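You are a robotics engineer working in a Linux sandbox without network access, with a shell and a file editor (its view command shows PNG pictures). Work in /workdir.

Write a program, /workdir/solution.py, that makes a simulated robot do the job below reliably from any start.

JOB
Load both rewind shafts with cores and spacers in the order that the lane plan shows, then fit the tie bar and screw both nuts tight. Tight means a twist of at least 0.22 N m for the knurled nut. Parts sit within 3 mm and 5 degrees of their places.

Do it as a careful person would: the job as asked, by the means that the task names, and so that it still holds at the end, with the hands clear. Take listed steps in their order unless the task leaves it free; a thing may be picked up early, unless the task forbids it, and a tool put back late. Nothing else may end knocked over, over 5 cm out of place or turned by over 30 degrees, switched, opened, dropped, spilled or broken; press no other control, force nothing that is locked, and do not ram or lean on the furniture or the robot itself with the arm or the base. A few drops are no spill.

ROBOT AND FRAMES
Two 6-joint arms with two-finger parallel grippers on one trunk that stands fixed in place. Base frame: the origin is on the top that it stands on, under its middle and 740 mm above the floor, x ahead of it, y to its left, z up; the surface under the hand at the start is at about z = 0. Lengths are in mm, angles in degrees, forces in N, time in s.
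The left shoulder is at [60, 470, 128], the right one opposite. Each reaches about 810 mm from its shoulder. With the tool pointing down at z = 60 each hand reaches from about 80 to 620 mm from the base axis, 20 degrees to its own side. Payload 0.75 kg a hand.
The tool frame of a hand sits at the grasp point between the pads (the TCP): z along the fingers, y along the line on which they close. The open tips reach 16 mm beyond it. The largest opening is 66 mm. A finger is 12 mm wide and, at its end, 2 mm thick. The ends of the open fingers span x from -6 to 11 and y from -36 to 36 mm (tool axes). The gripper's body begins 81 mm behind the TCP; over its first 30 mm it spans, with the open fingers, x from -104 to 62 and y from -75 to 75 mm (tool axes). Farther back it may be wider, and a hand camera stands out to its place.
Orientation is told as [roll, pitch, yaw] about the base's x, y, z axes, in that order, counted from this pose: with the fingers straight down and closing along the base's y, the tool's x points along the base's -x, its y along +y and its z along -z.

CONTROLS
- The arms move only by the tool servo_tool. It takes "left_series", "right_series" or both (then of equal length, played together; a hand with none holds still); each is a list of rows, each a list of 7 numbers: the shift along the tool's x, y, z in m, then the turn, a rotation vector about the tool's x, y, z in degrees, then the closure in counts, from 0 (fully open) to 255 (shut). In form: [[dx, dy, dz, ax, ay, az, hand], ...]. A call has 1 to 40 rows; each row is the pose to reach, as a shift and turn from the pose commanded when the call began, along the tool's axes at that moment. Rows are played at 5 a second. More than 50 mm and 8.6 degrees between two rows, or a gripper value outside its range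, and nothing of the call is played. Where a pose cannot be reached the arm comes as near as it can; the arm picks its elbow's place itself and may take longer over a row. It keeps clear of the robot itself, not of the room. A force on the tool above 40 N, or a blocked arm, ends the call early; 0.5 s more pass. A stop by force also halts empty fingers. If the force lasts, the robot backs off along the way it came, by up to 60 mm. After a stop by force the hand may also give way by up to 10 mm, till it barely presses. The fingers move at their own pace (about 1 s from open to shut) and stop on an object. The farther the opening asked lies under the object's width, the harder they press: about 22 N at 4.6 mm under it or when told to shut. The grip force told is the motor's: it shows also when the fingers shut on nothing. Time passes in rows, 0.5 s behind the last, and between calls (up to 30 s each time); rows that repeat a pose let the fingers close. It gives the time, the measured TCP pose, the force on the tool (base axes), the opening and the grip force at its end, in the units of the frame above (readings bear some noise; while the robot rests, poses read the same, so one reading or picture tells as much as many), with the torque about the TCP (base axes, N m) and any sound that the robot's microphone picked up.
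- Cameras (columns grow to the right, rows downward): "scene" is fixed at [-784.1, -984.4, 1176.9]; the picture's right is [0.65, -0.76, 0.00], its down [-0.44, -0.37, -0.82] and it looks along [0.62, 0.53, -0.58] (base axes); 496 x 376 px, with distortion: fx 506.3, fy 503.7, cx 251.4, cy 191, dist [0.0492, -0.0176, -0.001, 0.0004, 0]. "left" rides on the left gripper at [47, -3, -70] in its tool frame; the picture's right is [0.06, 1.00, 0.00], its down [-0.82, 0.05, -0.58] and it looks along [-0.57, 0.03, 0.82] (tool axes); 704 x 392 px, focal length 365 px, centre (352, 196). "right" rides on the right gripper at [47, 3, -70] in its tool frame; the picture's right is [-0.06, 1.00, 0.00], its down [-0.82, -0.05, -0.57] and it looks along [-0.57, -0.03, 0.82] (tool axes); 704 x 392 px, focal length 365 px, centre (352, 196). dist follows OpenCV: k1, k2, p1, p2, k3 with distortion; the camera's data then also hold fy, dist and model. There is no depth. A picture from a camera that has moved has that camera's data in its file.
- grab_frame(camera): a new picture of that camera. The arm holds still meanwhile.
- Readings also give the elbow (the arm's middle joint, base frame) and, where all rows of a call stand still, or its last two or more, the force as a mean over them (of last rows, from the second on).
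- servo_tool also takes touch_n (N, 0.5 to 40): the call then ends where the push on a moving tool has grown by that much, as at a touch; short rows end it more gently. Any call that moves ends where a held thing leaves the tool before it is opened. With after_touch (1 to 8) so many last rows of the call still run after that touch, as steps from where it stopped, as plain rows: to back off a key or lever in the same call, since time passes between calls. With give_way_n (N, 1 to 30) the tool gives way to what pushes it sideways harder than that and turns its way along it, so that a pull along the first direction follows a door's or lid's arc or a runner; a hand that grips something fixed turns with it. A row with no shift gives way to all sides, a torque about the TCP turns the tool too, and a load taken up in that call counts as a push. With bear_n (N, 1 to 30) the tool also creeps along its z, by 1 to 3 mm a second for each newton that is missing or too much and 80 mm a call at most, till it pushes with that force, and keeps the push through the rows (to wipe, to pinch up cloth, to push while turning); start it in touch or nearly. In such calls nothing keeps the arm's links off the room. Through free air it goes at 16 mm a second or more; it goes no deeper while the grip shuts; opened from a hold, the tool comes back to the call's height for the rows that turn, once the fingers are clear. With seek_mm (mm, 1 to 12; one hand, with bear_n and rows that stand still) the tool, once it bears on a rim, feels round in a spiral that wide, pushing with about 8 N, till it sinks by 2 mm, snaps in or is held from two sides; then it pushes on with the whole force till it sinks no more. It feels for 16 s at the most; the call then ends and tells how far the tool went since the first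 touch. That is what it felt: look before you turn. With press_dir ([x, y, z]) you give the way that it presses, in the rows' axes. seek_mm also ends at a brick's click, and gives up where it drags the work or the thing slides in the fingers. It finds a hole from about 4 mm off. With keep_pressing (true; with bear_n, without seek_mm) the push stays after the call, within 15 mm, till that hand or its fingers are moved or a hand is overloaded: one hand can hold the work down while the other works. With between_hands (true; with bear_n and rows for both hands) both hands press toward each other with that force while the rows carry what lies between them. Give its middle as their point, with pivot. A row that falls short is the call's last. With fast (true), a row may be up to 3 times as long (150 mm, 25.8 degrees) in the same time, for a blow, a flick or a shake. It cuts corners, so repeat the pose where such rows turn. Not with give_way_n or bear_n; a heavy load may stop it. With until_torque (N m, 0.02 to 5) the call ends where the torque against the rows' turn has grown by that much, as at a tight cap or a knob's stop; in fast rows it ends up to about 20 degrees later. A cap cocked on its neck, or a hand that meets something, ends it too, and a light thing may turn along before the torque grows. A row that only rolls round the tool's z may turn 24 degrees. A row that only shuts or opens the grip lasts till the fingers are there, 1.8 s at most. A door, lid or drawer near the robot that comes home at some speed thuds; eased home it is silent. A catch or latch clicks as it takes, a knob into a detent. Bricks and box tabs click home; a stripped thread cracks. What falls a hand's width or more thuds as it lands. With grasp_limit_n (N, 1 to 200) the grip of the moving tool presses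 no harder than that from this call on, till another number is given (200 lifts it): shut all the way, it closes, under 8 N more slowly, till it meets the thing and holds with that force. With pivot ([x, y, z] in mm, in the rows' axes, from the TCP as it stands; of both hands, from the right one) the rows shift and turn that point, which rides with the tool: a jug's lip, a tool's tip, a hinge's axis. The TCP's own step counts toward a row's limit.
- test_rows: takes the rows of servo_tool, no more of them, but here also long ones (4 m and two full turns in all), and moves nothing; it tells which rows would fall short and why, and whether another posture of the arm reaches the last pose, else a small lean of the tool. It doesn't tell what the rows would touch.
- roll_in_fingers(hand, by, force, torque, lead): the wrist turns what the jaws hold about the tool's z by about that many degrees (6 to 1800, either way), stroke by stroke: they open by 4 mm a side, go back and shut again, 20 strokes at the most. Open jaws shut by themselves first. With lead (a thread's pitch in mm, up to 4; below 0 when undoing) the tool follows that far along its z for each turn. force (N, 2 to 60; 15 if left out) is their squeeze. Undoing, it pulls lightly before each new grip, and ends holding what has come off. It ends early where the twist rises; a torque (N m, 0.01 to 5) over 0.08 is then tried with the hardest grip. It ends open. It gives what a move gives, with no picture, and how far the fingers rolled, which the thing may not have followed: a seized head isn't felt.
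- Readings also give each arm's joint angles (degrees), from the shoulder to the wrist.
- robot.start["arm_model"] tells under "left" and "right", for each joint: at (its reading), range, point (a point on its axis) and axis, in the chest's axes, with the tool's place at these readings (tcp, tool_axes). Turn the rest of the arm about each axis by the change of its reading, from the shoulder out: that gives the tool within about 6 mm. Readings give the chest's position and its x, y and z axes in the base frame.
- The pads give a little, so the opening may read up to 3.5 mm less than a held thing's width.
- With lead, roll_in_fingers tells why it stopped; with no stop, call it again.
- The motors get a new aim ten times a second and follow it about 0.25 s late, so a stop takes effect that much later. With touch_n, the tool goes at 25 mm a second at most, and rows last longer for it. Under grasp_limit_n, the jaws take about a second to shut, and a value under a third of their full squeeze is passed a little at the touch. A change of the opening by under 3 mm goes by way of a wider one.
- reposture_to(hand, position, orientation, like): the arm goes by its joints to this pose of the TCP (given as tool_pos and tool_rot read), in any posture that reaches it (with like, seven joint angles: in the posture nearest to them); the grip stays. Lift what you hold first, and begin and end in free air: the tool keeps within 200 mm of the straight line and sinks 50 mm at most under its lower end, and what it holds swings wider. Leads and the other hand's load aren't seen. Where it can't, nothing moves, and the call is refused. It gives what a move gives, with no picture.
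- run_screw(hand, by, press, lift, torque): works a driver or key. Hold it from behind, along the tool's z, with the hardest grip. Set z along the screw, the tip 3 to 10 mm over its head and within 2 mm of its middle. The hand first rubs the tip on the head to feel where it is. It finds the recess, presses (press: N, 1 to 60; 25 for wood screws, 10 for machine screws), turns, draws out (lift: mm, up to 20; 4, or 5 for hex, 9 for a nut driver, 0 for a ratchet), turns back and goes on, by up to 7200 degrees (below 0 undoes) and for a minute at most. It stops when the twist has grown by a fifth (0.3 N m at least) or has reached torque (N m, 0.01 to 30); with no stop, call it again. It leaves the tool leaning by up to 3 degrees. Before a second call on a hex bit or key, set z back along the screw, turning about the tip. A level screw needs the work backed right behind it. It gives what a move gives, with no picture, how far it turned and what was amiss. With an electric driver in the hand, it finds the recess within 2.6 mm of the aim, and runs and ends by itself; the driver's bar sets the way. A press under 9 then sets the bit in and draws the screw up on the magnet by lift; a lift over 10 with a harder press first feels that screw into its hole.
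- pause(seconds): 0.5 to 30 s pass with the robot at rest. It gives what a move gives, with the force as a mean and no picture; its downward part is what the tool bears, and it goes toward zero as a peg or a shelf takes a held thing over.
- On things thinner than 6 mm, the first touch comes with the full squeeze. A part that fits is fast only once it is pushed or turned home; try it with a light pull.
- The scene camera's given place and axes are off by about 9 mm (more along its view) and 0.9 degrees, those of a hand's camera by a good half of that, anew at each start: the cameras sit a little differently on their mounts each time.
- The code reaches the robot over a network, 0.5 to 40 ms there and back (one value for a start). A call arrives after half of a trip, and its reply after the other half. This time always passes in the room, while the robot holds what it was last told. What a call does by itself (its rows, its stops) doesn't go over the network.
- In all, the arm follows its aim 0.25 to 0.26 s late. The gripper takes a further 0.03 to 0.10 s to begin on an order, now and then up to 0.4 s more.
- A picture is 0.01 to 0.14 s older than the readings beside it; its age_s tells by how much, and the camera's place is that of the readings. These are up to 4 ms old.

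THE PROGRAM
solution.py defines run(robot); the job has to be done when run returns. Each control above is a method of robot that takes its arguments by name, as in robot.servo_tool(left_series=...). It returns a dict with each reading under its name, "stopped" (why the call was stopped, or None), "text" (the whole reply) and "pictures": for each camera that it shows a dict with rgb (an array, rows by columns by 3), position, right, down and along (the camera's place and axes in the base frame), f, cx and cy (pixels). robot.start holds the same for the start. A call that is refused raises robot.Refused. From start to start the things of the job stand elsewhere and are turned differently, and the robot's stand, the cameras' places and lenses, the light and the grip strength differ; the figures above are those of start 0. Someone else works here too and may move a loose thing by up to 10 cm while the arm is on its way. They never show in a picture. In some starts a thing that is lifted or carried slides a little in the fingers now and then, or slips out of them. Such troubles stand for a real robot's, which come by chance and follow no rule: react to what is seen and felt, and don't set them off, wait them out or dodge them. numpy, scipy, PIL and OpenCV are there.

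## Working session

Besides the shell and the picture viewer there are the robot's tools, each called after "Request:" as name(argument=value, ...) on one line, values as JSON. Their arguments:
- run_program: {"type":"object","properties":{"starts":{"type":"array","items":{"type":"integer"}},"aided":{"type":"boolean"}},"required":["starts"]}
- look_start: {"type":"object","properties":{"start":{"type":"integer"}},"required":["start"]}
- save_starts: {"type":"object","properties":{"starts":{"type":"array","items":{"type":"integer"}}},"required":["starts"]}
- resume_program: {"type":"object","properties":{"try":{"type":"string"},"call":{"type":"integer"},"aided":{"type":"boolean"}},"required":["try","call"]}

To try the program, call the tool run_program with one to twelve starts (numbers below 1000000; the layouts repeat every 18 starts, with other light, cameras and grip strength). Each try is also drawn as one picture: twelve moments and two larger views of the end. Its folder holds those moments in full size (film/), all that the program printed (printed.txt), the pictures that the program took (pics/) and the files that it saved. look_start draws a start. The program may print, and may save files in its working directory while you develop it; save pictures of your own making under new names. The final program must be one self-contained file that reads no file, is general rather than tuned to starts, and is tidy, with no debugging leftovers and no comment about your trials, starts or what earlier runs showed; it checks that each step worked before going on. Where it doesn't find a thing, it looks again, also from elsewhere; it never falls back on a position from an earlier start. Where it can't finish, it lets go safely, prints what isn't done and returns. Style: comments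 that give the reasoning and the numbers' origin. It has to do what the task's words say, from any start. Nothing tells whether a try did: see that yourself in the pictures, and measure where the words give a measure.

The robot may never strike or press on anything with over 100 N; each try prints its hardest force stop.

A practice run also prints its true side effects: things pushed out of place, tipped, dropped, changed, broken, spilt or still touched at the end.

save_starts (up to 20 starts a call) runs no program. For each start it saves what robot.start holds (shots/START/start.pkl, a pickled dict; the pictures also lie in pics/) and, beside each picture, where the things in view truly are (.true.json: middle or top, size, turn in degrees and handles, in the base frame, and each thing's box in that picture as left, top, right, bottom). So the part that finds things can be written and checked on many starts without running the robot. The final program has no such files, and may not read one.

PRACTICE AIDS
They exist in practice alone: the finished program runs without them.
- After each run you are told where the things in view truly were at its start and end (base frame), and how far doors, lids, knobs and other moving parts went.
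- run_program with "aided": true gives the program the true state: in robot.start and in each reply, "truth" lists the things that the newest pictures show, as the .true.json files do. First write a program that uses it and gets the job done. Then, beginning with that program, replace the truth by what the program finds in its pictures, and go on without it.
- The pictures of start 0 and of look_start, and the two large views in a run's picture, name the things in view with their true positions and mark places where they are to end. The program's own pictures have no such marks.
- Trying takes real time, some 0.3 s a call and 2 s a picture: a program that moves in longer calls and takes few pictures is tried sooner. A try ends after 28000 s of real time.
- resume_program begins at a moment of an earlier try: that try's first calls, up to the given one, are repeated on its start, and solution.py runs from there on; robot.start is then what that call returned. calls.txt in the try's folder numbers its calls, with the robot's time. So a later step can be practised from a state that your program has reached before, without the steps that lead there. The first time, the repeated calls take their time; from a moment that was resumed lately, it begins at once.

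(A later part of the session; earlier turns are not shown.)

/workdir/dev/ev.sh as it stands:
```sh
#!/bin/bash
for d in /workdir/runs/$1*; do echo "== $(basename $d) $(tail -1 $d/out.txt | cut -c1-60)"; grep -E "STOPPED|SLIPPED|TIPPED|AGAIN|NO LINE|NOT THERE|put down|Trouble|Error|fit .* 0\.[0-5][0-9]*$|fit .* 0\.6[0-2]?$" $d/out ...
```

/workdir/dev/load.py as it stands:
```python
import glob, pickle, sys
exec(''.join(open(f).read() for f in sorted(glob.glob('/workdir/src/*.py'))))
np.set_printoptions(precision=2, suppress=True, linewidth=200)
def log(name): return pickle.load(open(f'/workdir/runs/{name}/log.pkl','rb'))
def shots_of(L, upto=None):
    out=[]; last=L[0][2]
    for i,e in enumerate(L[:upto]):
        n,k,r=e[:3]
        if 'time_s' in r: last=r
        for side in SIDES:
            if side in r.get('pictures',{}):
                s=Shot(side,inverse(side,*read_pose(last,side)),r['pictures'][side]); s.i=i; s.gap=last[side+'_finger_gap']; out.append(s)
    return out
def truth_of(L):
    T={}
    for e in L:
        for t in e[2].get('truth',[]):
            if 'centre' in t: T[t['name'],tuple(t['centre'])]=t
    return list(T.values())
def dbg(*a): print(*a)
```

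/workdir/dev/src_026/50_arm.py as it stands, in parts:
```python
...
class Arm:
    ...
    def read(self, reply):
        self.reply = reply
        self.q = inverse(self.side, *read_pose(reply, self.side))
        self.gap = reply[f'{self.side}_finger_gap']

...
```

Request:
run_program(starts=[41,42,43,44,45,46,47,48,49,50,51,52], aided=true)

```text
start 41: the program ran to its end; ended at 1022 s after 531 calls; force stops 0; side effects: none; picture: runs/027_start41/film.png
truly, at the start (base frame, mm): narrow core middle [72.0, -106.0, 8.0], turned 11.0 degrees; narrow spacer middle [250.0, -323.0, 8.0], turned -21.0 degrees; medium spacer middle [387.0, -297.0, 11.0], turned 81.0 degrees; medium core middle [423.0, 255.0, 11.0], turned 72.0 degrees; narrow core middle [176.0, -147.0, 8.0], turned -8.0 degrees; narrow spacer middle [258.0, -237.0, 8.0], turned 22.0 degrees; wide spacer middle [447.0, -376.0, 15.0], turned 169.0 degrees; wide core middle [268.0, 145.0, 15.0], turned 2.0 degrees; medium core middle [364.0, -455.0, 11.0], turned 110.0 degrees; medium spacer middle [490.0, 120.0, 11.0], turned -48.0 degrees; tie bar middle [499.0, -97.0, 6.0], turned 96.0 degrees; knurled nut middle [364.0, 139.0, 9.0], turned -7.0 degrees; knurled nut middle [456.0, -250.0, 9.0], turned 88.0 degrees; leaflet middle [666.0, 110.0, 133.0], turned -89.0 degrees; lane plan middle [622.0, -398.0, 133.0], turned -85.0 degrees
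truly, at the end (base frame, mm): narrow core middle [364.0, -62.0, 64.0], turned -20.0 degrees; narrow spacer middle [364.0, -178.0, 27.0], turned -17.0 degrees; medium spacer middle [364.0, -62.0, 46.0], turned 86.0 degrees; medium core middle [364.0, -62.0, 112.0], turned 40.0 degrees; narrow core middle [364.0, -62.0, 27.0], turned -21.0 degrees; narrow spacer middle [364.0, -178.0, 64.0], turned 72.0 degrees; wide spacer middle [364.0, -62.0, 86.0], turned 180.0 degrees; wide core middle [364.0, -178.0, 86.0], turned -31.0 degrees; medium core middle [364.0, -178.0, 46.0], turned 150.0 degrees; medium spacer middle [364.0, -178.0, 112.0], turned -108.0 degrees; tie bar middle [363.0, -120.0, 129.0], turned 90.0 degrees; knurled nut middle [364.0, -178.0, 144.0], turned -97.0 degrees; knurled nut middle [364.0, -62.0, 144.0], turned 121.0 degrees; lane plan middle [622.0, -398.0, 133.0], turned -85.0 degrees

start 42: the program ran to its end; ended at 930 s after 480 calls; force stops 0; side effects: none; picture: runs/027_start42/film.png
truly, at the start (base frame, mm): narrow core middle [435.0, 193.0, 8.0], turned -4.0 degrees; narrow spacer middle [345.0, -165.0, 8.0], turned -2.0 degrees; medium spacer middle [262.0, -212.0, 11.0], turned -150.0 degrees; medium core middle [403.0, 458.0, 11.0], turned 12.0 degrees; narrow core middle [471.0, 94.0, 8.0], turned 164.0 degrees; narrow spacer middle [416.0, -327.0, 8.0], turned 51.0 degrees; wide spacer middle [495.0, 0.0, 15.0], turned 103.0 degrees; wide core middle [210.0, 103.0, 15.0], turned -82.0 degrees; medium core middle [246.0, -318.0, 11.0], turned -172.0 degrees; medium spacer middle [171.0, 187.0, 11.0], turned -136.0 degrees; tie bar middle [185.0, -42.0, 6.0], turned 70.0 degrees; knurled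 nut middle [373.0, 312.0, 9.0], turned -115.0 degrees; knurled nut middle [484.0, -190.0, 9.0], turned 132.0 degrees; leaflet middle [661.0, 214.0, 133.0], turned -91.0 degrees
truly, at the end (base frame, mm): narrow core middle [364.0, 88.0, 27.0], turned 10.0 degrees; medium spacer middle [364.0, -28.0, 112.0], turned -135.0 degrees; medium core middle [364.0, 88.0, 112.0], turned -36.0 degrees; narrow core middle [364.0, 88.0, 64.0], turned 159.0 degrees; wide spacer middle [364.0, 88.0, 86.0], turned 109.0 degrees; wide core middle [364.0, -28.0, 86.0], turned -106.0 degrees; medium spacer middle [364.0, 88.0, 46.0], turned -118.0 degrees; tie bar middle [363.0, 29.0, 129.0], turned 90.0 degrees; knurled nut middle [364.0, 88.0, 144.0], turned 147.0 degrees; knurled nut middle [364.0, -28.0, 144.0], turned 64.0 degrees

start 43: the program ran to its end; ended at 924 s after 471 calls; force stops 0; side effects: none; picture: runs/027_start43/film.png
truly, at the start (base frame, mm): narrow core middle [269.0, 84.0, 8.0], turned -53.0 degrees; narrow spacer middle [401.0, -337.0, 8.0], turned 109.0 degrees; medium spacer middle [180.0, 86.0, 11.0], turned 138.0 degrees; medium core middle [493.0, 343.0, 11.0], turned -145.0 degrees; narrow core middle [310.0, 259.0, 8.0], turned -56.0 degrees; narrow spacer middle [356.0, -215.0, 8.0], turned 125.0 degrees; wide spacer middle [132.0, -296.0, 15.0], turned -59.0 degrees; wide core middle [445.0, 161.0, 15.0], turned 63.0 degrees; medium core middle [222.0, -386.0, 11.0], turned -80.0 degrees; medium spacer middle [497.0, 52.0, 11.0], turned -111.0 degrees; tie bar middle [185.0, -77.0, 6.0], turned 117.0 degrees; knurled nut middle [215.0, 257.0, 9.0], turned 79.0 degrees; knurled nut middle [456.0, -254.0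, 9.0], turned 122.0 degrees; leaflet middle [663.0, 159.0, 133.0], turned -92.0 degrees; lane plan middle [667.0, -258.0, 133.0], turned -90.0 degrees
truly, at the end (base frame, mm): narrow core middle [364.0, 38.0, 64.0], turned 57.0 degrees; narrow spacer middle [364.0, -78.0, 64.0], turned 131.0 degrees; medium spacer middle [364.0, 38.0, 46.0], turned 165.0 degrees; medium core middle [364.0, 38.0, 112.0], turned -156.0 degrees; narrow core middle [364.0, 38.0, 27.0], turned -79.0 degrees; narrow spacer middle [364.0, -78.0, 27.0], turned 128.0 degrees; wide spacer middle [364.0, 38.0, 86.0], turned -89.0 degrees; wide core middle [364.0, -78.0, 86.0], turned 44.0 degrees; medium core middle [364.0, -78.0, 46.0], turned -54.0 degrees; medium spacer middle [364.0, -78.0, 112.0], turned -116.0 degrees; tie bar middle [363.0, -21.0, 129.0], turned 90.0 degrees; knurled nut middle [364.0, 38.0, 144.0], turned 6.0 degrees; knurled nut middle [364.0, -78.0, 144.0], turned 56.0 degrees

start 44: the program ran to its end; ended at 1034 s after 546 calls; force stops 0; side effects: none; picture: runs/027_start44/film.png
truly, at the start (base frame, mm): narrow core middle [214.0, 268.0, 8.0], turned 73.0 degrees; narrow spacer middle [371.0, -277.0, 8.0], turned -28.0 degrees; medium spacer middle [310.0, -84.0, 11.0], turned 162.0 degrees; medium core middle [84.0, 166.0, 11.0], turned -38.0 degrees; narrow core middle [469.0, 360.0, 8.0], turned 2.0 degrees; narrow spacer middle [221.0, -240.0, 8.0], turned 26.0 degrees; wide spacer middle [333.0, -172.0, 15.0], turned 27.0 degrees; wide core middle [478.0, 474.0, 15.0], turned -142.0 degrees; medium core middle [516.0, -66.0, 11.0], turned 167.0 degrees; medium spacer middle [394.0, 297.0, 11.0], turned 9.0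 degrees; tie bar middle [201.0, 49.0, 6.0], turned -72.0 degrees; knurled nut middle [476.0, 83.0, 9.0], turned 141.0 degrees; knurled nut middle [465.0, -145.0, 9.0], turned 130.0 degrees; leaflet middle [663.0, 280.0, 133.0], turned -88.0 degrees
truly, at the end (base frame, mm): narrow spacer middle [364.0, 22.0, 27.0], turned 0.0 degrees; medium spacer middle [364.0, 22.0, 112.0], turned 162.0 degrees; medium core middle [364.0, 138.0, 112.0], turned -7.0 degrees; narrow spacer middle [364.0, 22.0, 64.0], turned 31.0 degrees; wide core middle [364.0, 22.0, 86.0], turned -176.0 degrees; medium core middle [364.0, 22.0, 46.0], turned -179.0 degrees; tie bar middle [363.0, 81.0, 129.0], turned -90.0 degrees; knurled nut middle [364.0, 138.0, 144.0], turned 70.0 degrees; knurled nut middle [364.0, 22.0, 144.0], turned 87.0 degrees

start 45: the program ran to its end; ended at 905 s after 473 calls; force stops 0; side effects: none; picture: runs/027_start45/film.png
truly, at the start (base frame, mm): narrow core middle [512.0, 122.0, 8.0], turned -80.0 degrees; narrow spacer middle [308.0, -443.0, 8.0], turned 99.0 degrees; medium spacer middle [278.0, 187.0, 11.0], turned -137.0 degrees; medium core middle [79.0, 177.0, 11.0], turned -51.0 degrees; narrow core middle [481.0, 44.0, 8.0], turned -67.0 degrees; narrow spacer middle [313.0, -350.0, 8.0], turned 108.0 degrees; wide spacer middle [172.0, -230.0, 15.0], turned -135.0 degrees; wide core middle [312.0, 307.0, 15.0], turned -71.0 degrees; medium core middle [183.0, -147.0, 11.0], turned -175.0 degrees; medium spacer middle [392.0, 301.0, 11.0], turned -174.0 degrees; tie bar middle [458.0, -173.0, 6.0], turned -87.0 degrees; knurled nut middle [474.0, 206.0, 9.0], turned 6.0 degrees; knurled nut middle [376.0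, -206.0, 9.0], turned 97.0 degrees; lane plan middle [613.0, -331.0, 133.0], turned -85.0 degrees
truly, at the end (base frame, mm): narrow core middle [364.0, 38.0, 27.0], turned -97.0 degrees; narrow spacer middle [364.0, -78.0, 64.0], turned 145.0 degrees; medium spacer middle [364.0, 38.0, 46.0], turned -146.0 degrees; medium core middle [364.0, 38.0, 112.0], turned -7.0 degrees; narrow core middle [364.0, 38.0, 64.0], turned -103.0 degrees; narrow spacer middle [364.0, -78.0, 27.0], turned 133.0 degrees; wide spacer middle [364.0, 38.0, 86.0], turned -140.0 degrees; wide core middle [364.0, -78.0, 86.0], turned -103.0 degrees; medium core middle [364.0, -78.0, 46.0], turned 170.0 degrees; medium spacer middle [364.0, -78.0, 112.0], turned 150.0 degrees; tie bar middle [363.0, -19.0, 129.0], turned -90.0 degrees; knurled nut middle [364.0, 38.0, 144.0], turned -70.0 degrees; knurled nut middle [364.0, -78.0, 144.0], turned 34.0 degrees; lane plan middle [613.0, -331.0, 133.0], turned -85.0 degrees

start 46: the program ran to its end; ended at 1108 s after 590 calls; force stops 0; side effects: none; picture: runs/027_start46/film.png
truly, at the start (base frame, mm): narrow core middle [168.0, 303.0, 8.0], turned -165.0 degrees; narrow spacer middle [75.0, -98.0, 8.0], turned -53.0 degrees; medium spacer middle [450.0, 17.0, 11.0], turned -42.0 degrees; medium core middle [425.0, 355.0, 11.0], turned 31.0 degrees; narrow core middle [248.0, 197.0, 8.0], turned 3.0 degrees; wide spacer middle [202.0, -28.0, 15.0], turned 68.0 degrees; wide core middle [256.0, 279.0, 15.0], turned 99.0 degrees; medium core middle [452.0, -126.0, 11.0], turned 167.0 degrees; medium spacer middle [418.0, 153.0, 11.0], turned -130.0 degrees; tie bar middle [102.0, 92.0, 6.0], turned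 -100.0 degrees; knurled nut middle [196.0, 77.0, 9.0], turned 165.0 degrees; knurled nut middle [345.0, -175.0, 9.0], turned -70.0 degrees; leaflet middle [615.0, 202.0, 133.0], turned -92.0 degrees; lane plan middle [605.0, -210.0, 133.0], turned -90.0 degrees
truly, at the end (base frame, mm): narrow spacer middle [314.0, -28.0, 64.0], turned 22.0 degrees; medium core middle [314.0, 88.0, 112.0], turned 19.0 degrees; narrow spacer middle [314.0, -28.0, 27.0], turned 101.0 degrees; wide spacer middle [314.0, 88.0, 86.0], turned 89.0 degrees; medium core middle [314.0, -28.0, 46.0], turned 173.0 degrees; medium spacer middle [314.0, 88.0, 46.0], turned -150.0 degrees; tie bar middle [313.0, 31.0, 129.0], turned -90.0 degrees; knurled nut middle [314.0, 88.0, 144.0], turned 156.0 degrees; knurled nut middle [314.0, -28.0, 144.0], turned -126.0 degrees

start 47: the program ran to its end; ended at 1039 s after 551 calls; force stops 0; side effects: none; picture: runs/027_start47/film.png
truly, at the start (base frame, mm): narrow core middle [233.0, 125.0, 8.0], turned -104.0 degrees; narrow spacer middle [502.0, -164.0, 8.0], turned -52.0 degrees; medium spacer middle [362.0, -187.0, 11.0], turned 8.0 degrees; medium core middle [512.0, 147.0, 11.0], turned -56.0 degrees; narrow core middle [515.0, 288.0, 8.0], turned 44.0 degrees; narrow spacer middle [435.0, -281.0, 8.0], turned 98.0 degrees; wide spacer middle [252.0, -281.0, 15.0], turned 84.0 degrees; wide core middle [394.0, 152.0, 15.0], turned 147.0 degrees; medium core middle [332.0, -258.0, 11.0], turned 179.0 degrees; medium spacer middle [414.0, 285.0, 11.0], turned 68.0 degrees; tie bar middle [189.0, -93.0, 6.0], turned -115.0 degrees; knurled nut middle [455.0, 8.0, 9.0], turned -44.0 degrees; knurled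 nut middle [380.0, -385.0, 9.0], turned 33.0 degrees; leaflet middle [663.0, 230.0, 133.0], turned -90.0 degrees
truly, at the end (base frame, mm): narrow core middle [364.0, 38.0, 27.0], turned -97.0 degrees; narrow spacer middle [364.0, -78.0, 27.0], turned -53.0 degrees; medium spacer middle [364.0, -78.0, 112.0], turned 2.0 degrees; medium core middle [364.0, 38.0, 112.0], turned -65.0 degrees; narrow core middle [364.0, 38.0, 64.0], turned 45.0 degrees; narrow spacer middle [364.0, -78.0, 64.0], turned 97.0 degrees; wide spacer middle [364.0, 38.0, 86.0], turned 98.0 degrees; wide core middle [364.0, -78.0, 86.0], turned 135.0 degrees; medium core middle [364.0, -78.0, 46.0], turned -172.0 degrees; medium spacer middle [364.0, 38.0, 46.0], turned 60.0 degrees; tie bar middle [363.0, -21.0, 129.0], turned -90.0 degrees; knurled nut middle [364.0, 38.0, 144.0], turned 24.0 degrees

start 48: the program ran to its end; ended at 966 s after 500 calls; force stops 0; side effects: none; picture: runs/027_start48/film.png
truly, at the start (base frame, mm): narrow core middle [184.0, -11.0, 8.0], turned 62.0 degrees; narrow spacer middle [213.0, -479.0, 8.0], turned -95.0 degrees; medium spacer middle [124.0, -310.0, 11.0], turned -75.0 degrees; medium core middle [454.0, 272.0, 11.0], turned 171.0 degrees; narrow core middle [378.0, 117.0, 8.0], turned -69.0 degrees; narrow spacer middle [442.0, -301.0, 8.0], turned -161.0 degrees; wide spacer middle [477.0, -149.0, 15.0], turned -109.0 degrees; wide core middle [318.0, 290.0, 15.0], turned 58.0 degrees; medium core middle [268.0, -255.0, 11.0], turned 177.0 degrees; medium spacer middle [495.0, 26.0, 11.0], turned 76.0 degrees; tie bar middle [129.0, -171.0, 6.0], turned -122.0 degrees; knurled nut middle [285.0, 21.0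, 9.0], turned 17.0 degrees; knurled nut middle [475.0, -384.0, 9.0], turned 136.0 degrees; leaflet middle [667.0, 76.0, 133.0], turned -90.0 degrees
truly, at the end (base frame, mm): narrow core middle [364.0, -62.0, 27.0], turned 37.0 degrees; narrow spacer middle [364.0, -178.0, 64.0], turned -31.0 degrees; medium spacer middle [364.0, -62.0, 46.0], turned -88.0 degrees; medium core middle [364.0, -62.0, 112.0], turned 141.0 degrees; narrow core middle [364.0, -62.0, 64.0], turned -79.0 degrees; narrow spacer middle [364.0, -178.0, 27.0], turned -164.0 degrees; wide spacer middle [364.0, -62.0, 86.0], turned -104.0 degrees; wide core middle [364.0, -178.0, 86.0], turned -11.0 degrees; medium core middle [364.0, -178.0, 46.0], turned -150.0 degrees; medium spacer middle [364.0, -178.0, 112.0], turned 14.0 degrees; tie bar middle [363.0, -120.0, 129.0], turned -90.0 degrees; knurled nut middle [364.0, -62.0, 144.0], turned -107.0 degrees; knurled nut middle [364.0, -178.0, 144.0], turned 60.0 degrees; lane plan middle [652.0, -432.0, 133.0], turned -90.0 degrees

start 49: the program ran to its end; ended at 1042 s after 520 calls; force stops 0; side effects: none; picture: runs/027_start49/film.png
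truly, at the start (base frame, mm): narrow core middle [446.0, -36.0, 8.0], turned -126.0 degrees; narrow spacer middle [214.0, -166.0, 8.0], turned 124.0 degrees; medium spacer middle [361.0, -370.0, 11.0], turned -123.0 degrees; medium core middle [215.0, 291.0, 11.0], turned -13.0 degrees; narrow core middle [293.0, 278.0, 8.0], turned 105.0 degrees; narrow spacer middle [59.0, -203.0, 8.0], turned -175.0 degrees; wide spacer middle [369.0, -237.0, 15.0], turned 96.0 degrees; wide core middle [434.0, 103.0, 15.0], turned 159.0 degrees; medium core middle [445.0, -190.0, 11.0], turned -31.0 degrees; medium spacer middle [422.0, 262.0, 11.0], turned 161.0 degrees; tie bar middle [137.0, 55.0, 6.0], turned -119.0 degrees; knurled nut middle [99.0, 338.0, 9.0], turned 107.0 degrees; knurled nut middle [355.0, -149.0, 9.0], turned 37.0 degrees; lane plan middle [602.0, -186.0, 133.0], turned -90.0 degrees; leaflet middle [609.0, 255.0, 133.0], turned -93.0 degrees
truly, at the end (base frame, mm): narrow core middle [314.0, 88.0, 64.0], turned -110.0 degrees; narrow spacer middle [314.0, -28.0, 27.0], turned 125.0 degrees; medium spacer middle [314.0, -28.0, 112.0], turned -76.0 degrees; medium core middle [314.0, 88.0, 112.0], turned -22.0 degrees; narrow core middle [314.0, 88.0, 27.0], turned 86.0 degrees; narrow spacer middle [314.0, -28.0, 64.0], turned 160.0 degrees; wide spacer middle [314.0, 88.0, 86.0], turned 127.0 degrees; wide core middle [314.0, -28.0, 86.0], turned 134.0 degrees; medium core middle [314.0, -28.0, 46.0], turned -13.0 degrees; medium spacer middle [314.0, 88.0, 46.0], turned 145.0 degrees; tie bar middle [313.0, 29.0, 129.0], turned -90.0 degrees; knurled nut middle [314.0, -28.0, 144.0], turned -39.0 degrees; knurled nut middle [314.0, 88.0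, 144.0], turned 111.0 degrees

start 50: the program ran to its end; ended at 1047 s after 555 calls; force stops 0; side effects: none; picture: runs/027_start50/film.png
truly, at the start (base frame, mm): narrow core middle [139.0, 140.0, 8.0], turned 90.0 degrees; narrow spacer middle [434.0, -315.0, 8.0], turned -49.0 degrees; medium core middle [278.0, 218.0, 11.0], turned -12.0 degrees; narrow core middle [356.0, 226.0, 8.0], turned 82.0 degrees; narrow spacer middle [327.0, -342.0, 8.0], turned 160.0 degrees; wide spacer middle [485.0, 34.0, 15.0], turned 119.0 degrees; wide core middle [164.0, 288.0, 15.0], turned 84.0 degrees; medium core middle [101.0, 37.0, 11.0], turned -65.0 degrees; medium spacer middle [464.0, -92.0, 11.0], turned 163.0 degrees; tie bar middle [246.0, 10.0, 6.0], turned 83.0 degrees; knurled nut middle [377.0, 312.0, 9.0], turned -134.0 degrees; knurled nut middle [362.0, -165.0, 9.0], turned 13.0 degrees; lane plan middle [637.0, -262.0, 133.0], turned -95.0 degrees
truly, at the end (base frame, mm): narrow spacer middle [364.0, -28.0, 64.0], turned -30.0 degrees; medium spacer middle [364.0, 88.0, 46.0], turned 119.0 degrees; medium core middle [364.0, -28.0, 46.0], turned -17.0 degrees; narrow core middle [364.0, 88.0, 64.0], turned 72.0 degrees; narrow spacer middle [364.0, -28.0, 27.0], turned -168.0 degrees; wide spacer middle [364.0, 88.0, 87.0], turned 125.0 degrees; wide core middle [364.0, -28.0, 86.0], turned 44.0 degrees; medium core middle [364.0, 88.0, 112.0], turned -129.0 degrees; medium spacer middle [364.0, -28.0, 112.0], turned -141.0 degrees; tie bar middle [363.0, 31.0, 129.0], turned 90.0 degrees; knurled nut middle [364.0, 88.0, 144.0], turned 153.0 degrees

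start 51: the program ran to its end; ended at 1048 s after 539 calls; force stops 0; side effects: none; picture: runs/027_start51/film.png
truly, at the start (base frame, mm): narrow core middle [154.0, 125.0, 8.0], turned 28.0 degrees; narrow spacer middle [153.0, -223.0, 8.0], turned 131.0 degrees; medium spacer middle [447.0, -435.0, 11.0], turned 179.0 degrees; medium core middle [274.0, 106.0, 11.0], turned -21.0 degrees; narrow core middle [309.0, 284.0, 8.0], turned -30.0 degrees; narrow spacer middle [276.0, -484.0, 8.0], turned -47.0 degrees; wide spacer middle [423.0, -314.0, 15.0], turned -34.0 degrees; wide core middle [424.0, -151.0, 15.0], turned 156.0 degrees; medium core middle [229.0, -347.0, 11.0], turned 100.0 degrees; medium spacer middle [137.0, 249.0, 11.0], turned -164.0 degrees; tie bar middle [159.0, -68.0, 6.0], turned -57.0 degrees; knurled nut middle [239.0, 226.0, 9.0], turned -165.0 degrees; knurled nut middle [309.0, -322.0, 9.0], turned -67.0 degrees; lane plan middle [613.0, -297.0, 133.0], turned -90.0 degrees; leaflet middle [576.0, 250.0, 133.0], turned -84.0 degrees
truly, at the end (base frame, mm): narrow core middle [314.0, -12.0, 27.0], turned 42.0 degrees; narrow spacer middle [314.0, -128.0, 27.0], turned 116.0 degrees; medium spacer middle [314.0, -12.0, 46.0], turned -160.0 degrees; medium core middle [314.0, -12.0, 112.0], turned -74.0 degrees; narrow core middle [314.0, -12.0, 64.0], turned -55.0 degrees; narrow spacer middle [314.0, -128.0, 64.0], turned 9.0 degrees; wide spacer middle [314.0, -12.0, 86.0], turned -13.0 degrees; wide core middle [314.0, -128.0, 86.0], turned 170.0 degrees; medium core middle [314.0, -128.0, 46.0], turned 114.0 degrees; medium spacer middle [314.0, -128.0, 112.0], turned 161.0 degrees; tie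 bar middle [313.0, -70.0, 129.0], turned -90.0 degrees; knurled nut middle [314.0, -128.0, 144.0], turned 85.0 degrees; knurled nut middle [314.0, -12.0, 144.0], turned -112.0 degrees

start 52: the program ran to its end; ended at 1004 s after 526 calls; force stops 0; side effects: none; picture: runs/027_start52/film.png
truly, at the start (base frame, mm): narrow core middle [343.0, 239.0, 8.0], turned -55.0 degrees; narrow spacer middle [321.0, -242.0, 8.0], turned -87.0 degrees; medium spacer middle [387.0, -333.0, 11.0], turned 174.0 degrees; medium core middle [261.0, 153.0, 11.0], turned 2.0 degrees; narrow core middle [513.0, 147.0, 8.0], turned 30.0 degrees; narrow spacer middle [380.0, -414.0, 8.0], turned 41.0 degrees; wide spacer middle [155.0, -343.0, 15.0], turned 69.0 degrees; wide core middle [208.0, 14.0, 15.0], turned 126.0 degrees; medium core middle [488.0, -80.0, 11.0], turned 86.0 degrees; medium spacer middle [418.0, 105.0, 11.0], turned 75.0 degrees; tie bar middle [160.0, -128.0, 6.0], turned -103.0 degrees; knurled nut middle [522.0, 48.0, 9.0], turned -95.0 degrees; knurled nut middle [303.0, -387.0, 9.0], turned 167.0 degrees; lane plan middle [618.0, -347.0, 133.0], turned -91.0 degrees; leaflet middle [669.0, 186.0, 133.0], turned -91.0 degrees
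truly, at the end (base frame, mm): narrow core middle [364.0, -12.0, 64.0], turned -75.0 degrees; narrow spacer middle [364.0, -128.0, 64.0], turned -143.0 degrees; medium spacer middle [364.0, -12.0, 46.0], turned -156.0 degrees; medium core middle [364.0, -12.0, 112.0], turned 2.0 degrees; narrow core middle [364.0, -12.0, 27.0], turned 7.0 degrees; narrow spacer middle [364.0, -128.0, 27.0], turned 49.0 degrees; wide spacer middle [364.0, -12.0, 86.0], turned -50.0 degrees; wide core middle [364.0, -128.0, 86.0], turned 100.0 degrees; medium core middle [364.0, -128.0, 46.0], turned 102.0 degrees; medium spacer middle [364.0, -128.0, 112.0], turned 48.0 degrees; tie bar middle [363.0, -71.0, 129.0], turned -90.0 degrees; knurled nut middle [364.0, -128.0, 144.0], turned 150.0 degrees; knurled nut middle [364.0, -12.0, 144.0], turned 134.0 degrees; lane plan middle [618.0, -347.0, 133.0], turned -91.0 degrees
```

```bash
cd /workdir; dev/ev.sh 027 | grep -v -E "put down|fit nut"
```

```text
== 027_start41 [531 1022s] real 1006.74 cpu 119.78
[67 127s] TIPPED -8.39
[150 300s] TIPPED -8.09
[218 427s] TIPPED -11.27
[248 484s] TIPPED -5.21
== 027_start42 [480 930s] real 906.02 cpu 101.86
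[427 860s] SLIPPED nut 28.9 [354.18 -14.16 149.6 ]
== 027_start43 [471 924s] real 912.89 cpu 102.14
[192 406s] NOT THERE [('nut', array([ 457.  , -249.56])), ('core 30 mm', array([493.02, 189.52]))]
== 027_start44 [546 1034s] real 982.82 cpu 115.61
[433 842s] NUT AGAIN
== 027_start45 [473 905s] real 892.85 cpu 99.68
[71 132s] TIPPED -6.31
== 027_start46 [590 1108s] real 1025.67 cpu 124.9
[178 374s] NOT THERE [('collar A', array([314.9 ,  84.73])), ('core 22 mm', array([428.28, 350.29]))]
== 027_start47 [551 1040s] real 962.92 cpu 113.55
== 027_start48 [500 966s] real 990.26 cpu 119.04
[253 507s] NOT THERE [('core 30 mm', array([204.76, -23.92])), ('spacer 22 mm', array([488.26, 102.43]))]
== 027_start49 [520 1042s] real 972.29 cpu 117.32
[319 648s] NUT AGAIN
[327 665s] STOPPED ['stopped in row 13 (left hand): the held thing left the tool; the commanded pose is now the measured one']
[327 665s] SLIPPED nut 0.0 [313.18  92.52 165.39]
== 027_start50 [555 1047s] real 1058.54 cpu 116.77
[216 422s] NOT THERE [('spacer 15 mm', array([ 435.31, -310.89])), ('nut', array([ 361.82, -161.72]))]
[232 454s] TIPPED -5.53
[234 457s] NO LINE UP [ 58.12  53.05  17.17   2.29 102.32   2.69]
[325 639s] BAR AGAIN
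== 027_start51 [539 1048s] real 1023.65 cpu 125.26
[232 467s] TIPPED -10.04
[234 472s] NO LINE UP [ 59.34  56.56  11.44   3.29 118.53   3.58]
== 027_start52 [526 1004s] real 963.67 cpu 116.91
```

```bash
cd /workdir; awk '/STEP nut B/,0' runs/027_start42/out.txt | grep -v settle | cut -c1-250 | tail -24; grep -B8 -A5 SLIPPED runs/027_start42/out.txt | cut -c1-150; echo; awk '/STEP nut A/,/stroke/' runs/027_start49/out.txt | cut -c1-170; grep -h stroke runs/027_start47/out.txt | tail -1;  grep -h stroke runs/027_start50/out.txt | tail -1
```

```text
[389 764s] gripped 34.8 4.9 [ 0.28 -0.32  8.05]
[390 768s] stroke 143.22 0.04 [([364.0, 88.0, 144.0], 0), ([364.0, -28.0, 151.0], 0)]
[394 778s] gripped 35.1 8.1 [-0.29 -0.36 15.84]
[395 781s] stroke 141.93 0.07 [([364.0, 88.0, 144.0], 0), ([364.0, -28.0, 150.0], 0)]
[400 792s] gripped 35.1 8.7 [ 1.35 -0.35 16.26]
[401 797s] stroke 140.64 0.05 [([364.0, 88.0, 144.0], 0), ([364.0, -28.0, 148.0], 0)]
[406 808s] gripped 35.4 4.8 [ 0.23 -0.18 12.34]
[407 811s] stroke 139.36 0.03 [([364.0, 88.0, 144.0], 0), ([364.0, -28.0, 147.0], 0)]
[411 821s] gripped 34.8 6.5 [-1.35 -0.34 11.73]
[412 825s] stroke 138.08 0.03 [([364.0, 88.0, 144.0], 0), ([364.0, -28.0, 146.0], 0)]
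[419 838s] gripped 35.1 8.4 [ 0.15 -0.07  8.06]
[420 842s] stroke 136.79 0.02 [([364.0, 88.0, 144.0], 0), ([364.0, -28.0, 145.0], 0)]
[426 854s] gripped 35.1 8.2 [ 1.5  -0.22 12.43]
[427 860s] STOPPED ['stopped in row 13 (right hand): the torque grew by the amount asked; the commanded pose is now the measured one']
[427 860s] SLIPPED nut 28.9 [354.18 -14.16 149.6 ]
[433 874s] gripped 34.8 6.7 [ 0.69 -0.22 11.22]
[434 875s] STOPPED ['stopped in row 3 (right hand): the torque grew by the amount asked; the commanded pose is now the measured one']
[434 875s] stroke 136.67 -0.13 [([364.0, 88.0, 144.0], 0), ([364.0, -28.0, 144.0], 0)]
[437 880s] gripped 33.8 33.7 [ 1.41 -0.2  10.8 ]
[456 893s] TIGHT [0.   0.   0.28 0.28 0.28 0.34 0.29 0.33 0.22 0.31 0.21 0.22 0.27 0.35 0.23 0.23 0.24 0.24 0.42 0.38 0.73] 44.52 0.3
[457 895s] STEP last check of nut A
[464 913s] gripped 34.8 33.3 [-0.75  0.07 11.82]
[477 922s] TIGHT [0.   0.   0.26 0.36 0.32 0.18 0.16 0.3  0.31 0.37 0.31 0.42 0.37 0.39 0.43] 31.25 -1.0
[480 930s] real 906.02 cpu 101.86
[419 838s] gripped 35.1 8.4 [ 0.15 -0.07  8.06]
[420 842s] stroke 136.79 0.02 [([364.0, 88.0, 144.0], 0), ([364.0, -28.0, 145.0], 0)]
[422 847s]   settle 0 [ 0.19 -1.01 -4.85 -1.01  0.88  0.  ] [-0.05  0.08 -0.22  0.21  0.13  0.  ] 40.0
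[423 848s]   settle 1 [-0.26 -0.01 -3.13 -0.26  0.37  0.04] [-0.07  0.3  -0.26  0.31  0.21 -0.03] 42.0
[424 850s]   settle 2 [-0.18  0.44  2.98  0.29  0.    0.13] [-0.09  0.03 -0.12  0.41  0.04 -0.11] 42.0
[425 851s]   settle 3 [-0.5  -0.14 -0.32 -0.03  0.16  0.04] [-0.1   0.07 -0.15  0.48  0.13 -0.13] 42.0
[426 854s] gripped 35.1 8.2 [ 1.5  -0.22 12.43]
[427 860s] STOPPED ['stopped in row 13 (right hand): the torque grew by the amount asked; the commanded pose is now the measured one']
[427 860s] SLIPPED nut 28.9 [354.18 -14.16 149.6 ]
[429 866s]   settle 0 [-9.89  8.51  4.14  1.27 -0.08  0.01] [-0.1   0.07 -0.15  0.48  0.13 -0.13] 43.0
[430 867s]   settle 1 [ 0.82 -2.42 -3.18  0.05 -0.06  0.43] [-0.1   0.07 -0.15  0.48  0.13 -0.13] 44.0
[431 868s]   settle 2 [-0.28 -0.31  5.95  0.42 -0.66  0.49] [-0.08  0.07 -0.28  0.45  0.24 -0.18] 42.0
[432 870s]   settle 3 [-0.35 -0.55 -1.28  0.3  -0.28  0.13] [-0.08  0.07 -0.23  0.43  0.22 -0.2 ] 44.0
[433 874s] gripped 34.8 6.7 [ 0.69 -0.22 11.22]

[274 556s] STEP nut A
[274 556s] plan nut 10.22 [ 356.06 -142.33] right 50 0 None
[279 570s]   settle 0 [-3.13 -4.71 15.75 -0.16 -0.   -0.16] [ 0.2   0.32 -0.03 -0.11  0.02  0.23] 94.0
[280 572s]   settle 1 [ 0.04  0.47  0.41 -0.04  0.26  0.19] [ 0.17  0.42 -0.24 -0.    0.26  0.04] 94.0
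[280 572s]   settle 0 [ 0.04  0.47 19.41 -0.04  0.26  0.19] [ 0.17  0.42 -0.24 -0.    0.26  0.04] 94.0
[281 574s]   settle 1 [-0.43 -1.21 -0.66  0.1  -0.17 -0.28] [ 0.15  0.27  0.09 -0.05 -0.04  0.21] 96.0
[282 575s]   settle 2 [ 0.6   0.33 -0.74  0.25 -0.32  0.11] [ 0.15  0.38  0.03 -0.1  -0.1   0.17] 96.0
[283 576s]   settle 3 [ 1.29  1.14  0.36  0.25 -0.31  0.12] [ 0.16  0.42 -0.08 -0.14 -0.21  0.12] 95.0
[284 578s]   settle 4 [-1.77 -0.75 -0.67 -0.14  0.3   0.13] [ 0.18  0.4   0.04 -0.05 -0.13  0.03] 96.0
[285 579s]   settle 5 [ 1.02  0.61  0.15  0.09 -0.03 -0.17] [ 0.14  0.49 -0.13 -0.03 -0.08  0.08] 95.0
[286 580s]   settle 6 [ 0.27 -0.44  0.13 -0.13  0.16  0.03] [ 0.1   0.47 -0.12 -0.01 -0.05  0.01] 95.0
[287 583s] gripped 34.0 25.1 [-1.67  0.52 11.87]
[288 583s] put down [180. 100.   0.] -180
[292 592s] fit nut [-0.88  0.07 -0.67  2.07  0.01] 0.81
[292 592s]   settle 0 [-5.81 -1.15 27.08  0.14 -2.04  0.37] [ 0.06 -0.23  1.    0.14 -0.54 -0.07] 33.0
[293 594s]   settle 1 [-0.77 -0.69 -2.09 -0.57  0.17  0.03] [ 0.08  0.21  0.4   0.17 -0.01 -0.05] 33.0
[294 594s] fit nut [ 0.08  0.02 -0.16 -0.4  -0.  ] 0.81
[295 597s] lowered 0.0 [ 1.18 -0.09 -0.52] 34.0 [([184.0, 96.0, 9.0], 2)]
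[299 605s] plan nut 2.16 [181.11  99.61] left -75 0 -56.18
[304 620s]   settle 0 [ 0.46  1.97 15.28 -0.06  0.12  0.1 ] [-0.02  0.43 -0.09  0.05  0.04  0.01] 107.0
[305 622s]   settle 1 [ 1.03  0.5   0.2  -0.06  0.12  0.04] [-0.16  0.4  -0.06  0.15  0.04 -0.16] 107.0
[305 622s]   settle 0 [ 1.03  0.5  19.2  -0.06  0.12  0.04] [-0.16  0.4  -0.06  0.15  0.04 -0.16] 107.0
[306 623s]   settle 1 [ 0.39 -0.45 -0.08  0.02  0.18 -0.06] [-0.24  0.48 -0.19  0.27  0.12 -0.34] 108.0
[307 624s]   settle 2 [-0.9   0.34 -0.87  0.32 -0.15 -0.05] [-0.09  0.48 -0.08  0.09  0.04 -0.12] 109.0
[308 626s]   settle 3 [-0.54  0.93 -0.97  0.48  0.01 -0.03] [-0.02  0.52 -0.02 -0.01  0.07 -0.01] 109.0
[309 627s]   settle 4 [ 0.84  0.38 -0.19  0.3  -0.05 -0.04] [-0.05  0.49  0.03 -0.12  0.01 -0.01] 108.0
[310 629s]   settle 5 [-0.42 -0.29 -0.19  0.18  0.34 -0.04] [-0.1   0.52  0.01  0.07  0.02 -0.19] 108.0
[311 631s] gripped 34.8 24.9 [ 0.89  0.59 12.28]
[313 634s] fit nut [ 0.97  0.18 -0.35  1.84  0.03] 0.9
[313 634s]   settle 0 [ 1.62 -1.67 34.13 -0.14 -0.29 -0.08] [-0.06  0.26  0.26 -0.02 -0.14 -0.21] 67.0
[314 637s]   settle 1 [ 0.32 -0.6   0.9  -0.13 -0.06  0.33] [-0.07  0.27  0.14 -0.01 -0.11 -0.01] 74.0
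[315 638s]   settle 2 [-0.11 -0.05  0.61 -0.02  0.04 -0.16] [-0.07  0.25  0.09  0.02 -0.06 -0.12] 74.0
[316 638s] fit nut [ 0.1   0.   -0.16 -0.38 -0.01] 0.67
[317 642s] lowered 138.5 [-0.03 -0.43  4.99] 34.8 [([314.0, 88.0, 153.0], 0)]
[319 648s] lowered 152.49 [-1.68  0.77 -4.  ] 34.8 [([314.0, 88.0, 152.0], 0)]
[319 648s] NUT AGAIN
[321 652s] lowered 156.49 [0.14 0.7  0.1 ] 34.8 [([313.0, 88.0, 160.0], 1)]
[322 652s] fit nut [-0.97 -0.11 -5.93  0.31 -0.05] 0.87
[322 652s]   settle 0 [-0.76 -0.08 -2.81 -0.39  0.23 89.79] [-0.07  0.25  0.09  0.02 -0.06 -0.12] 74.0
[323 656s]   settle 1 [-0.1  -0.18 -1.41  0.27  0.12  0.04] [-0.04  0.42  0.   -0.01  0.04 -0.07] 73.0
[324 656s] fit nut [ 0.27  0.03  5.87 24.34  0.01] 0.38
[325 659s] lowered 138.5 [-0.1  -0.48  5.05] 34.8 [([314.0, 88.0, 153.0], 0)]
[327 665s] STOPPED ['stopped in row 13 (left hand): the held thing left the tool; the commanded pose is now the measured one']
[327 665s] SLIPPED nut 0.0 [313.18  92.52 165.39]
[329 670s]   settle 0 [-1.58  0.55 12.63  0.47  0.12  0.  ] [-0.04  0.42  0.   -0.01  0.04 -0.07] 74.0
[330 672s]   settle 1 [ 0.33  0.04 -3.31  0.26  0.1   0.07] [-0.04  0.42  0.   -0.01  0.04 -0.07] 76.0
[331 673s]   settle 2 [-0.01 -0.26 -2.07  0.65  0.39 -0.37] [-0.04  0.46 -0.02 -0.02  0.06 -0.1 ] 75.0
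[332 675s]   settle 3 [ 0.61  0.17 -1.49  0.7   0.58  0.14] [-0.06  0.48  0.01  0.    0.03 -0.1 ] 75.0
[333 679s] gripped 35.5 7.1 [-0.99 -0.13 11.01]
[334 684s] stroke 143.21 0.02 [([99.0, 338.0, 9.0], 0), ([314.0, 88.0, 151.0], 0)]
[493 972s] stroke 136.09 -0.11 [([364.0, -78.0, 144.0], 0), ([364.0, 38.0, 144.0], 0)]
[497 979s] stroke 135.87 -0.16 [([364.0, 88.0, 144.0], 0), ([364.0, -28.0, 144.0], 0)]
```

```bash
cd /workdir; cat > dev/t25.py <<'E'
exec(open('/workdir/dev/load.py').read())
L=log('027_start42')
for i in (419,420,426,427,428,429):
    n,k,r=L[i]; print(i,{a:b for a,b in k.items() if 'series' not in a},np.array(k['right_series'])[[0,-1]].round(1).tolist(),len(k['right_series']))
    print('   ',*[l for l in r['text'].split('\n') if not l.startswith(('left_','chest'))],sep=' | ')
for i in range(450,458): r=L[i][2]; print(i,r['right_tool_pos'],r['right_joint angles'][-1],r['right_force'],r['right_moment'],r['right_finger_gap'],[(t['centre'],t.get('turn')) for t in r.get('truth',[]) if 'nut' in t['name']])
print(L[427][2].get('truth',[])[:1])
E
python3 dev/t25.py
```

```text
419 {'grasp_limit_n': 8} [[0.0, 0.0, 0.0, 0.0, 0.0, 0.0, 255.0], [0.0, 0.0, 0.0, 0.0, 0.0, 0.0, 255.0]] 8
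    | time_s: 838.1 | right_tool_pos: [364.9, -30.3, 157.8] | right_tool_rot: [-1.4, -2.1, -150.8] | right_force: [-8.4, -11.6, -0.3] | right_mean force: [-5.51, -7.41, 0.82] | right_moment: [0.12, -0.2, -0.04] | right_finger_gap: 35.1 | right_grip_force: 8.4 | right_joint angles: [54.4, 41.3, 0.0, 40.5, 2.2, 99.5, -154.5] | right_elbow: [200.9, -273.2, 314.0] | right joints allow a turn about the tool's z of: [330.0, -20.0]
420 {'until_torque': 0.12} [[0.0, 0.0, 0.0, 0.0, 0.0, 23.8, 255.0], [0.0, 0.0, 0.0, 0.0, 0.0, 309.4, 255.0]] 13
    | time_s: 841.6 | right_tool_pos: [365.0, -31.0, 155.5] | right_tool_rot: [-2.7, -0.5, -99.0] | right_force: [3.8, 5.6, 9.9] | right_moment: [-0.21, 0.02, 0.03] | right_finger_gap: 34.6 | right_grip_force: 6.8 | right_joint angles: [54.4, 41.5, 0.0, 40.4, 2.3, 99.7, 153.7] | right_elbow: [201.9, -272.1, 313.0] | right joints allow a turn about the tool's z of: [20.0, -330.0]
426 {'grasp_limit_n': 8} [[0.0, 0.0, 0.0, 0.0, 0.0, 0.0, 255.0], [0.0, 0.0, 0.0, 0.0, 0.0, 0.0, 255.0]] 8
    | time_s: 853.9 | right_tool_pos: [363.6, -31.2, 160.8] | right_tool_rot: [-1.5, -1.0, -150.9] | right_force: [7.8, 10.6, 2.4] | right_mean force: [7.54, 10.41, 2.76] | right_moment: [-0.21, 0.14, 0.0] | right_finger_gap: 35.1 | right_grip_force: 8.2 | right_joint angles: [54.7, 39.5, 0.0, 43.0, 1.8, 97.7, -154.2] | right_elbow: [197.1, -277.1, 320.9] | right joints allow a turn about the tool's z of: [330.0, -20.0]
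427 {'until_torque': 0.12} [[0.0, 0.0, 0.0, 0.0, 0.0, 23.8, 255.0], [0.0, 0.0, 0.0, 0.0, 0.0, 309.2, 255.0]] 13
    | time_s: 860.1 | right_tool_pos: [355.5, -20.4, 165.2] | right_tool_rot: [0.4, 3.0, -52.2] | right_force: [2.7, 3.7, 1.3] | right_moment: [0.02, 0.07, 0.03] | right_finger_gap: 28.9 | right_grip_force: 0.9 | right_joint angles: [55.7, 39.4, 0.0, 42.5, 2.8, 96.8, 108.2] | right_elbow: [193.0, -274.9, 322.2] | right joints allow a turn about the tool's z of: [60.0, -280.0] | stopped in row 13 (right hand): the torque grew by the amount asked; the commanded pose is now the measured one
428 {} [[0.0, 0.0, 0.0, 0.0, 0.0, 0.0, 0.0], [0.0, 0.0, 0.0, 0.0, 0.0, 0.0, 0.0]] 6
    | time_s: 862.9 | right_tool_pos: [354.9, -19.2, 166.3] | right_tool_rot: [0.6, 3.4, -52.0] | right_force: [1.0, 0.8, -0.2] | right_mean force: [0.57, 1.35, 0.11] | right_moment: [0.13, -0.12, 0.04] | right_finger_gap: 66.0 | right_grip_force: 0.1 | right_joint angles: [55.7, 39.4, 0.0, 42.3, 3.1, 96.7, 108.0] | right_elbow: [193.0, -274.9, 322.2] | right joints allow a turn about the tool's z of: [60.0, -280.0]
429 {} [[0.0, 0.0, 0.0, 0.0, 0.0, -23.9, 0.0], [-0.0, -0.0, -0.0, -0.0, -0.0, -263.1, 0.0]] 11
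    | time_s: 865.6 | right_tool_pos: [355.0, -22.1, 164.6] | right_tool_rot: [-2.7, -0.4, -149.3] | right_force: [-5.4, -7.1, -3.4] | right_moment: [0.09, -0.04, -0.03] | right_finger_gap: 66.0 | right_grip_force: 0.1 | right_joint angles: [55.6, 39.4, 0.0, 42.6, 2.6, 97.2, -154.7] | right_elbow: [193.0, -274.9, 322.2] | right joints allow a turn about the tool's z of: [330.0, -20.0]
450 [363.5, -30.5, 158.2] -124.0 [5.3, 7.1, 5.8] [-0.53, 0.14, 0.25] 33.8 [([364.0, 88.0, 144.0], None), ([364.0, -28.0, 144.0], None)]
451 [363.5, -30.5, 158.2] -121.3 [5.7, 7.6, 5.5] [-0.52, 0.16, 0.25] 33.8 [([364.0, 88.0, 144.0], None), ([364.0, -28.0, 144.0], None)]
452 [363.5, -30.4, 158.2] -119.0 [4.7, 7.0, 5.9] [-0.61, 0.21, 0.26] 33.8 [([364.0, 88.0, 144.0], None), ([364.0, -28.0, 144.0], None)]
453 [363.5, -30.4, 158.2] -116.4 [4.9, 6.9, 5.5] [-0.46, 0.14, 0.26] 33.8 [([364.0, 88.0, 144.0], None), ([364.0, -28.0, 144.0], None)]
454 [363.5, -30.3, 158.2] -114.3 [3.7, 4.9, 3.7] [-0.45, 0.26, 0.44] 33.8 [([364.0, 88.0, 144.0], None), ([364.0, -28.0, 144.0], None)]
455 [363.5, -30.3, 158.2] -112.1 [-8.4, -10.2, -4.6] [0.01, -0.3, 0.37] 33.8 [([364.0, 88.0, 144.0], None), ([364.0, -28.0, 144.0], None)]
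456 [363.6, -30.2, 158.3] -110.6 [-7.2, -12.7, -5.3] [0.45, -0.22, 0.71] 34.1 [([364.0, 88.0, 144.0], None), ([364.0, -28.0, 144.0], None)]
457 [364.3, -30.2, 158.0] -107.8 [4.4, 5.9, 2.4] [-0.2, 0.07, 0.02] 65.8 [([364.0, 88.0, 144.0], None), ([364.0, -28.0, 144.0], None)]
[{'name': 'narrow core', 'centre': [364.0, 88.0, 27.0], 'size': [47.0, 47.0, 15.0], 'yaw': 10.0, 'tilt': 0, 'foot_top_z': [20.0, 35.0]}]
```

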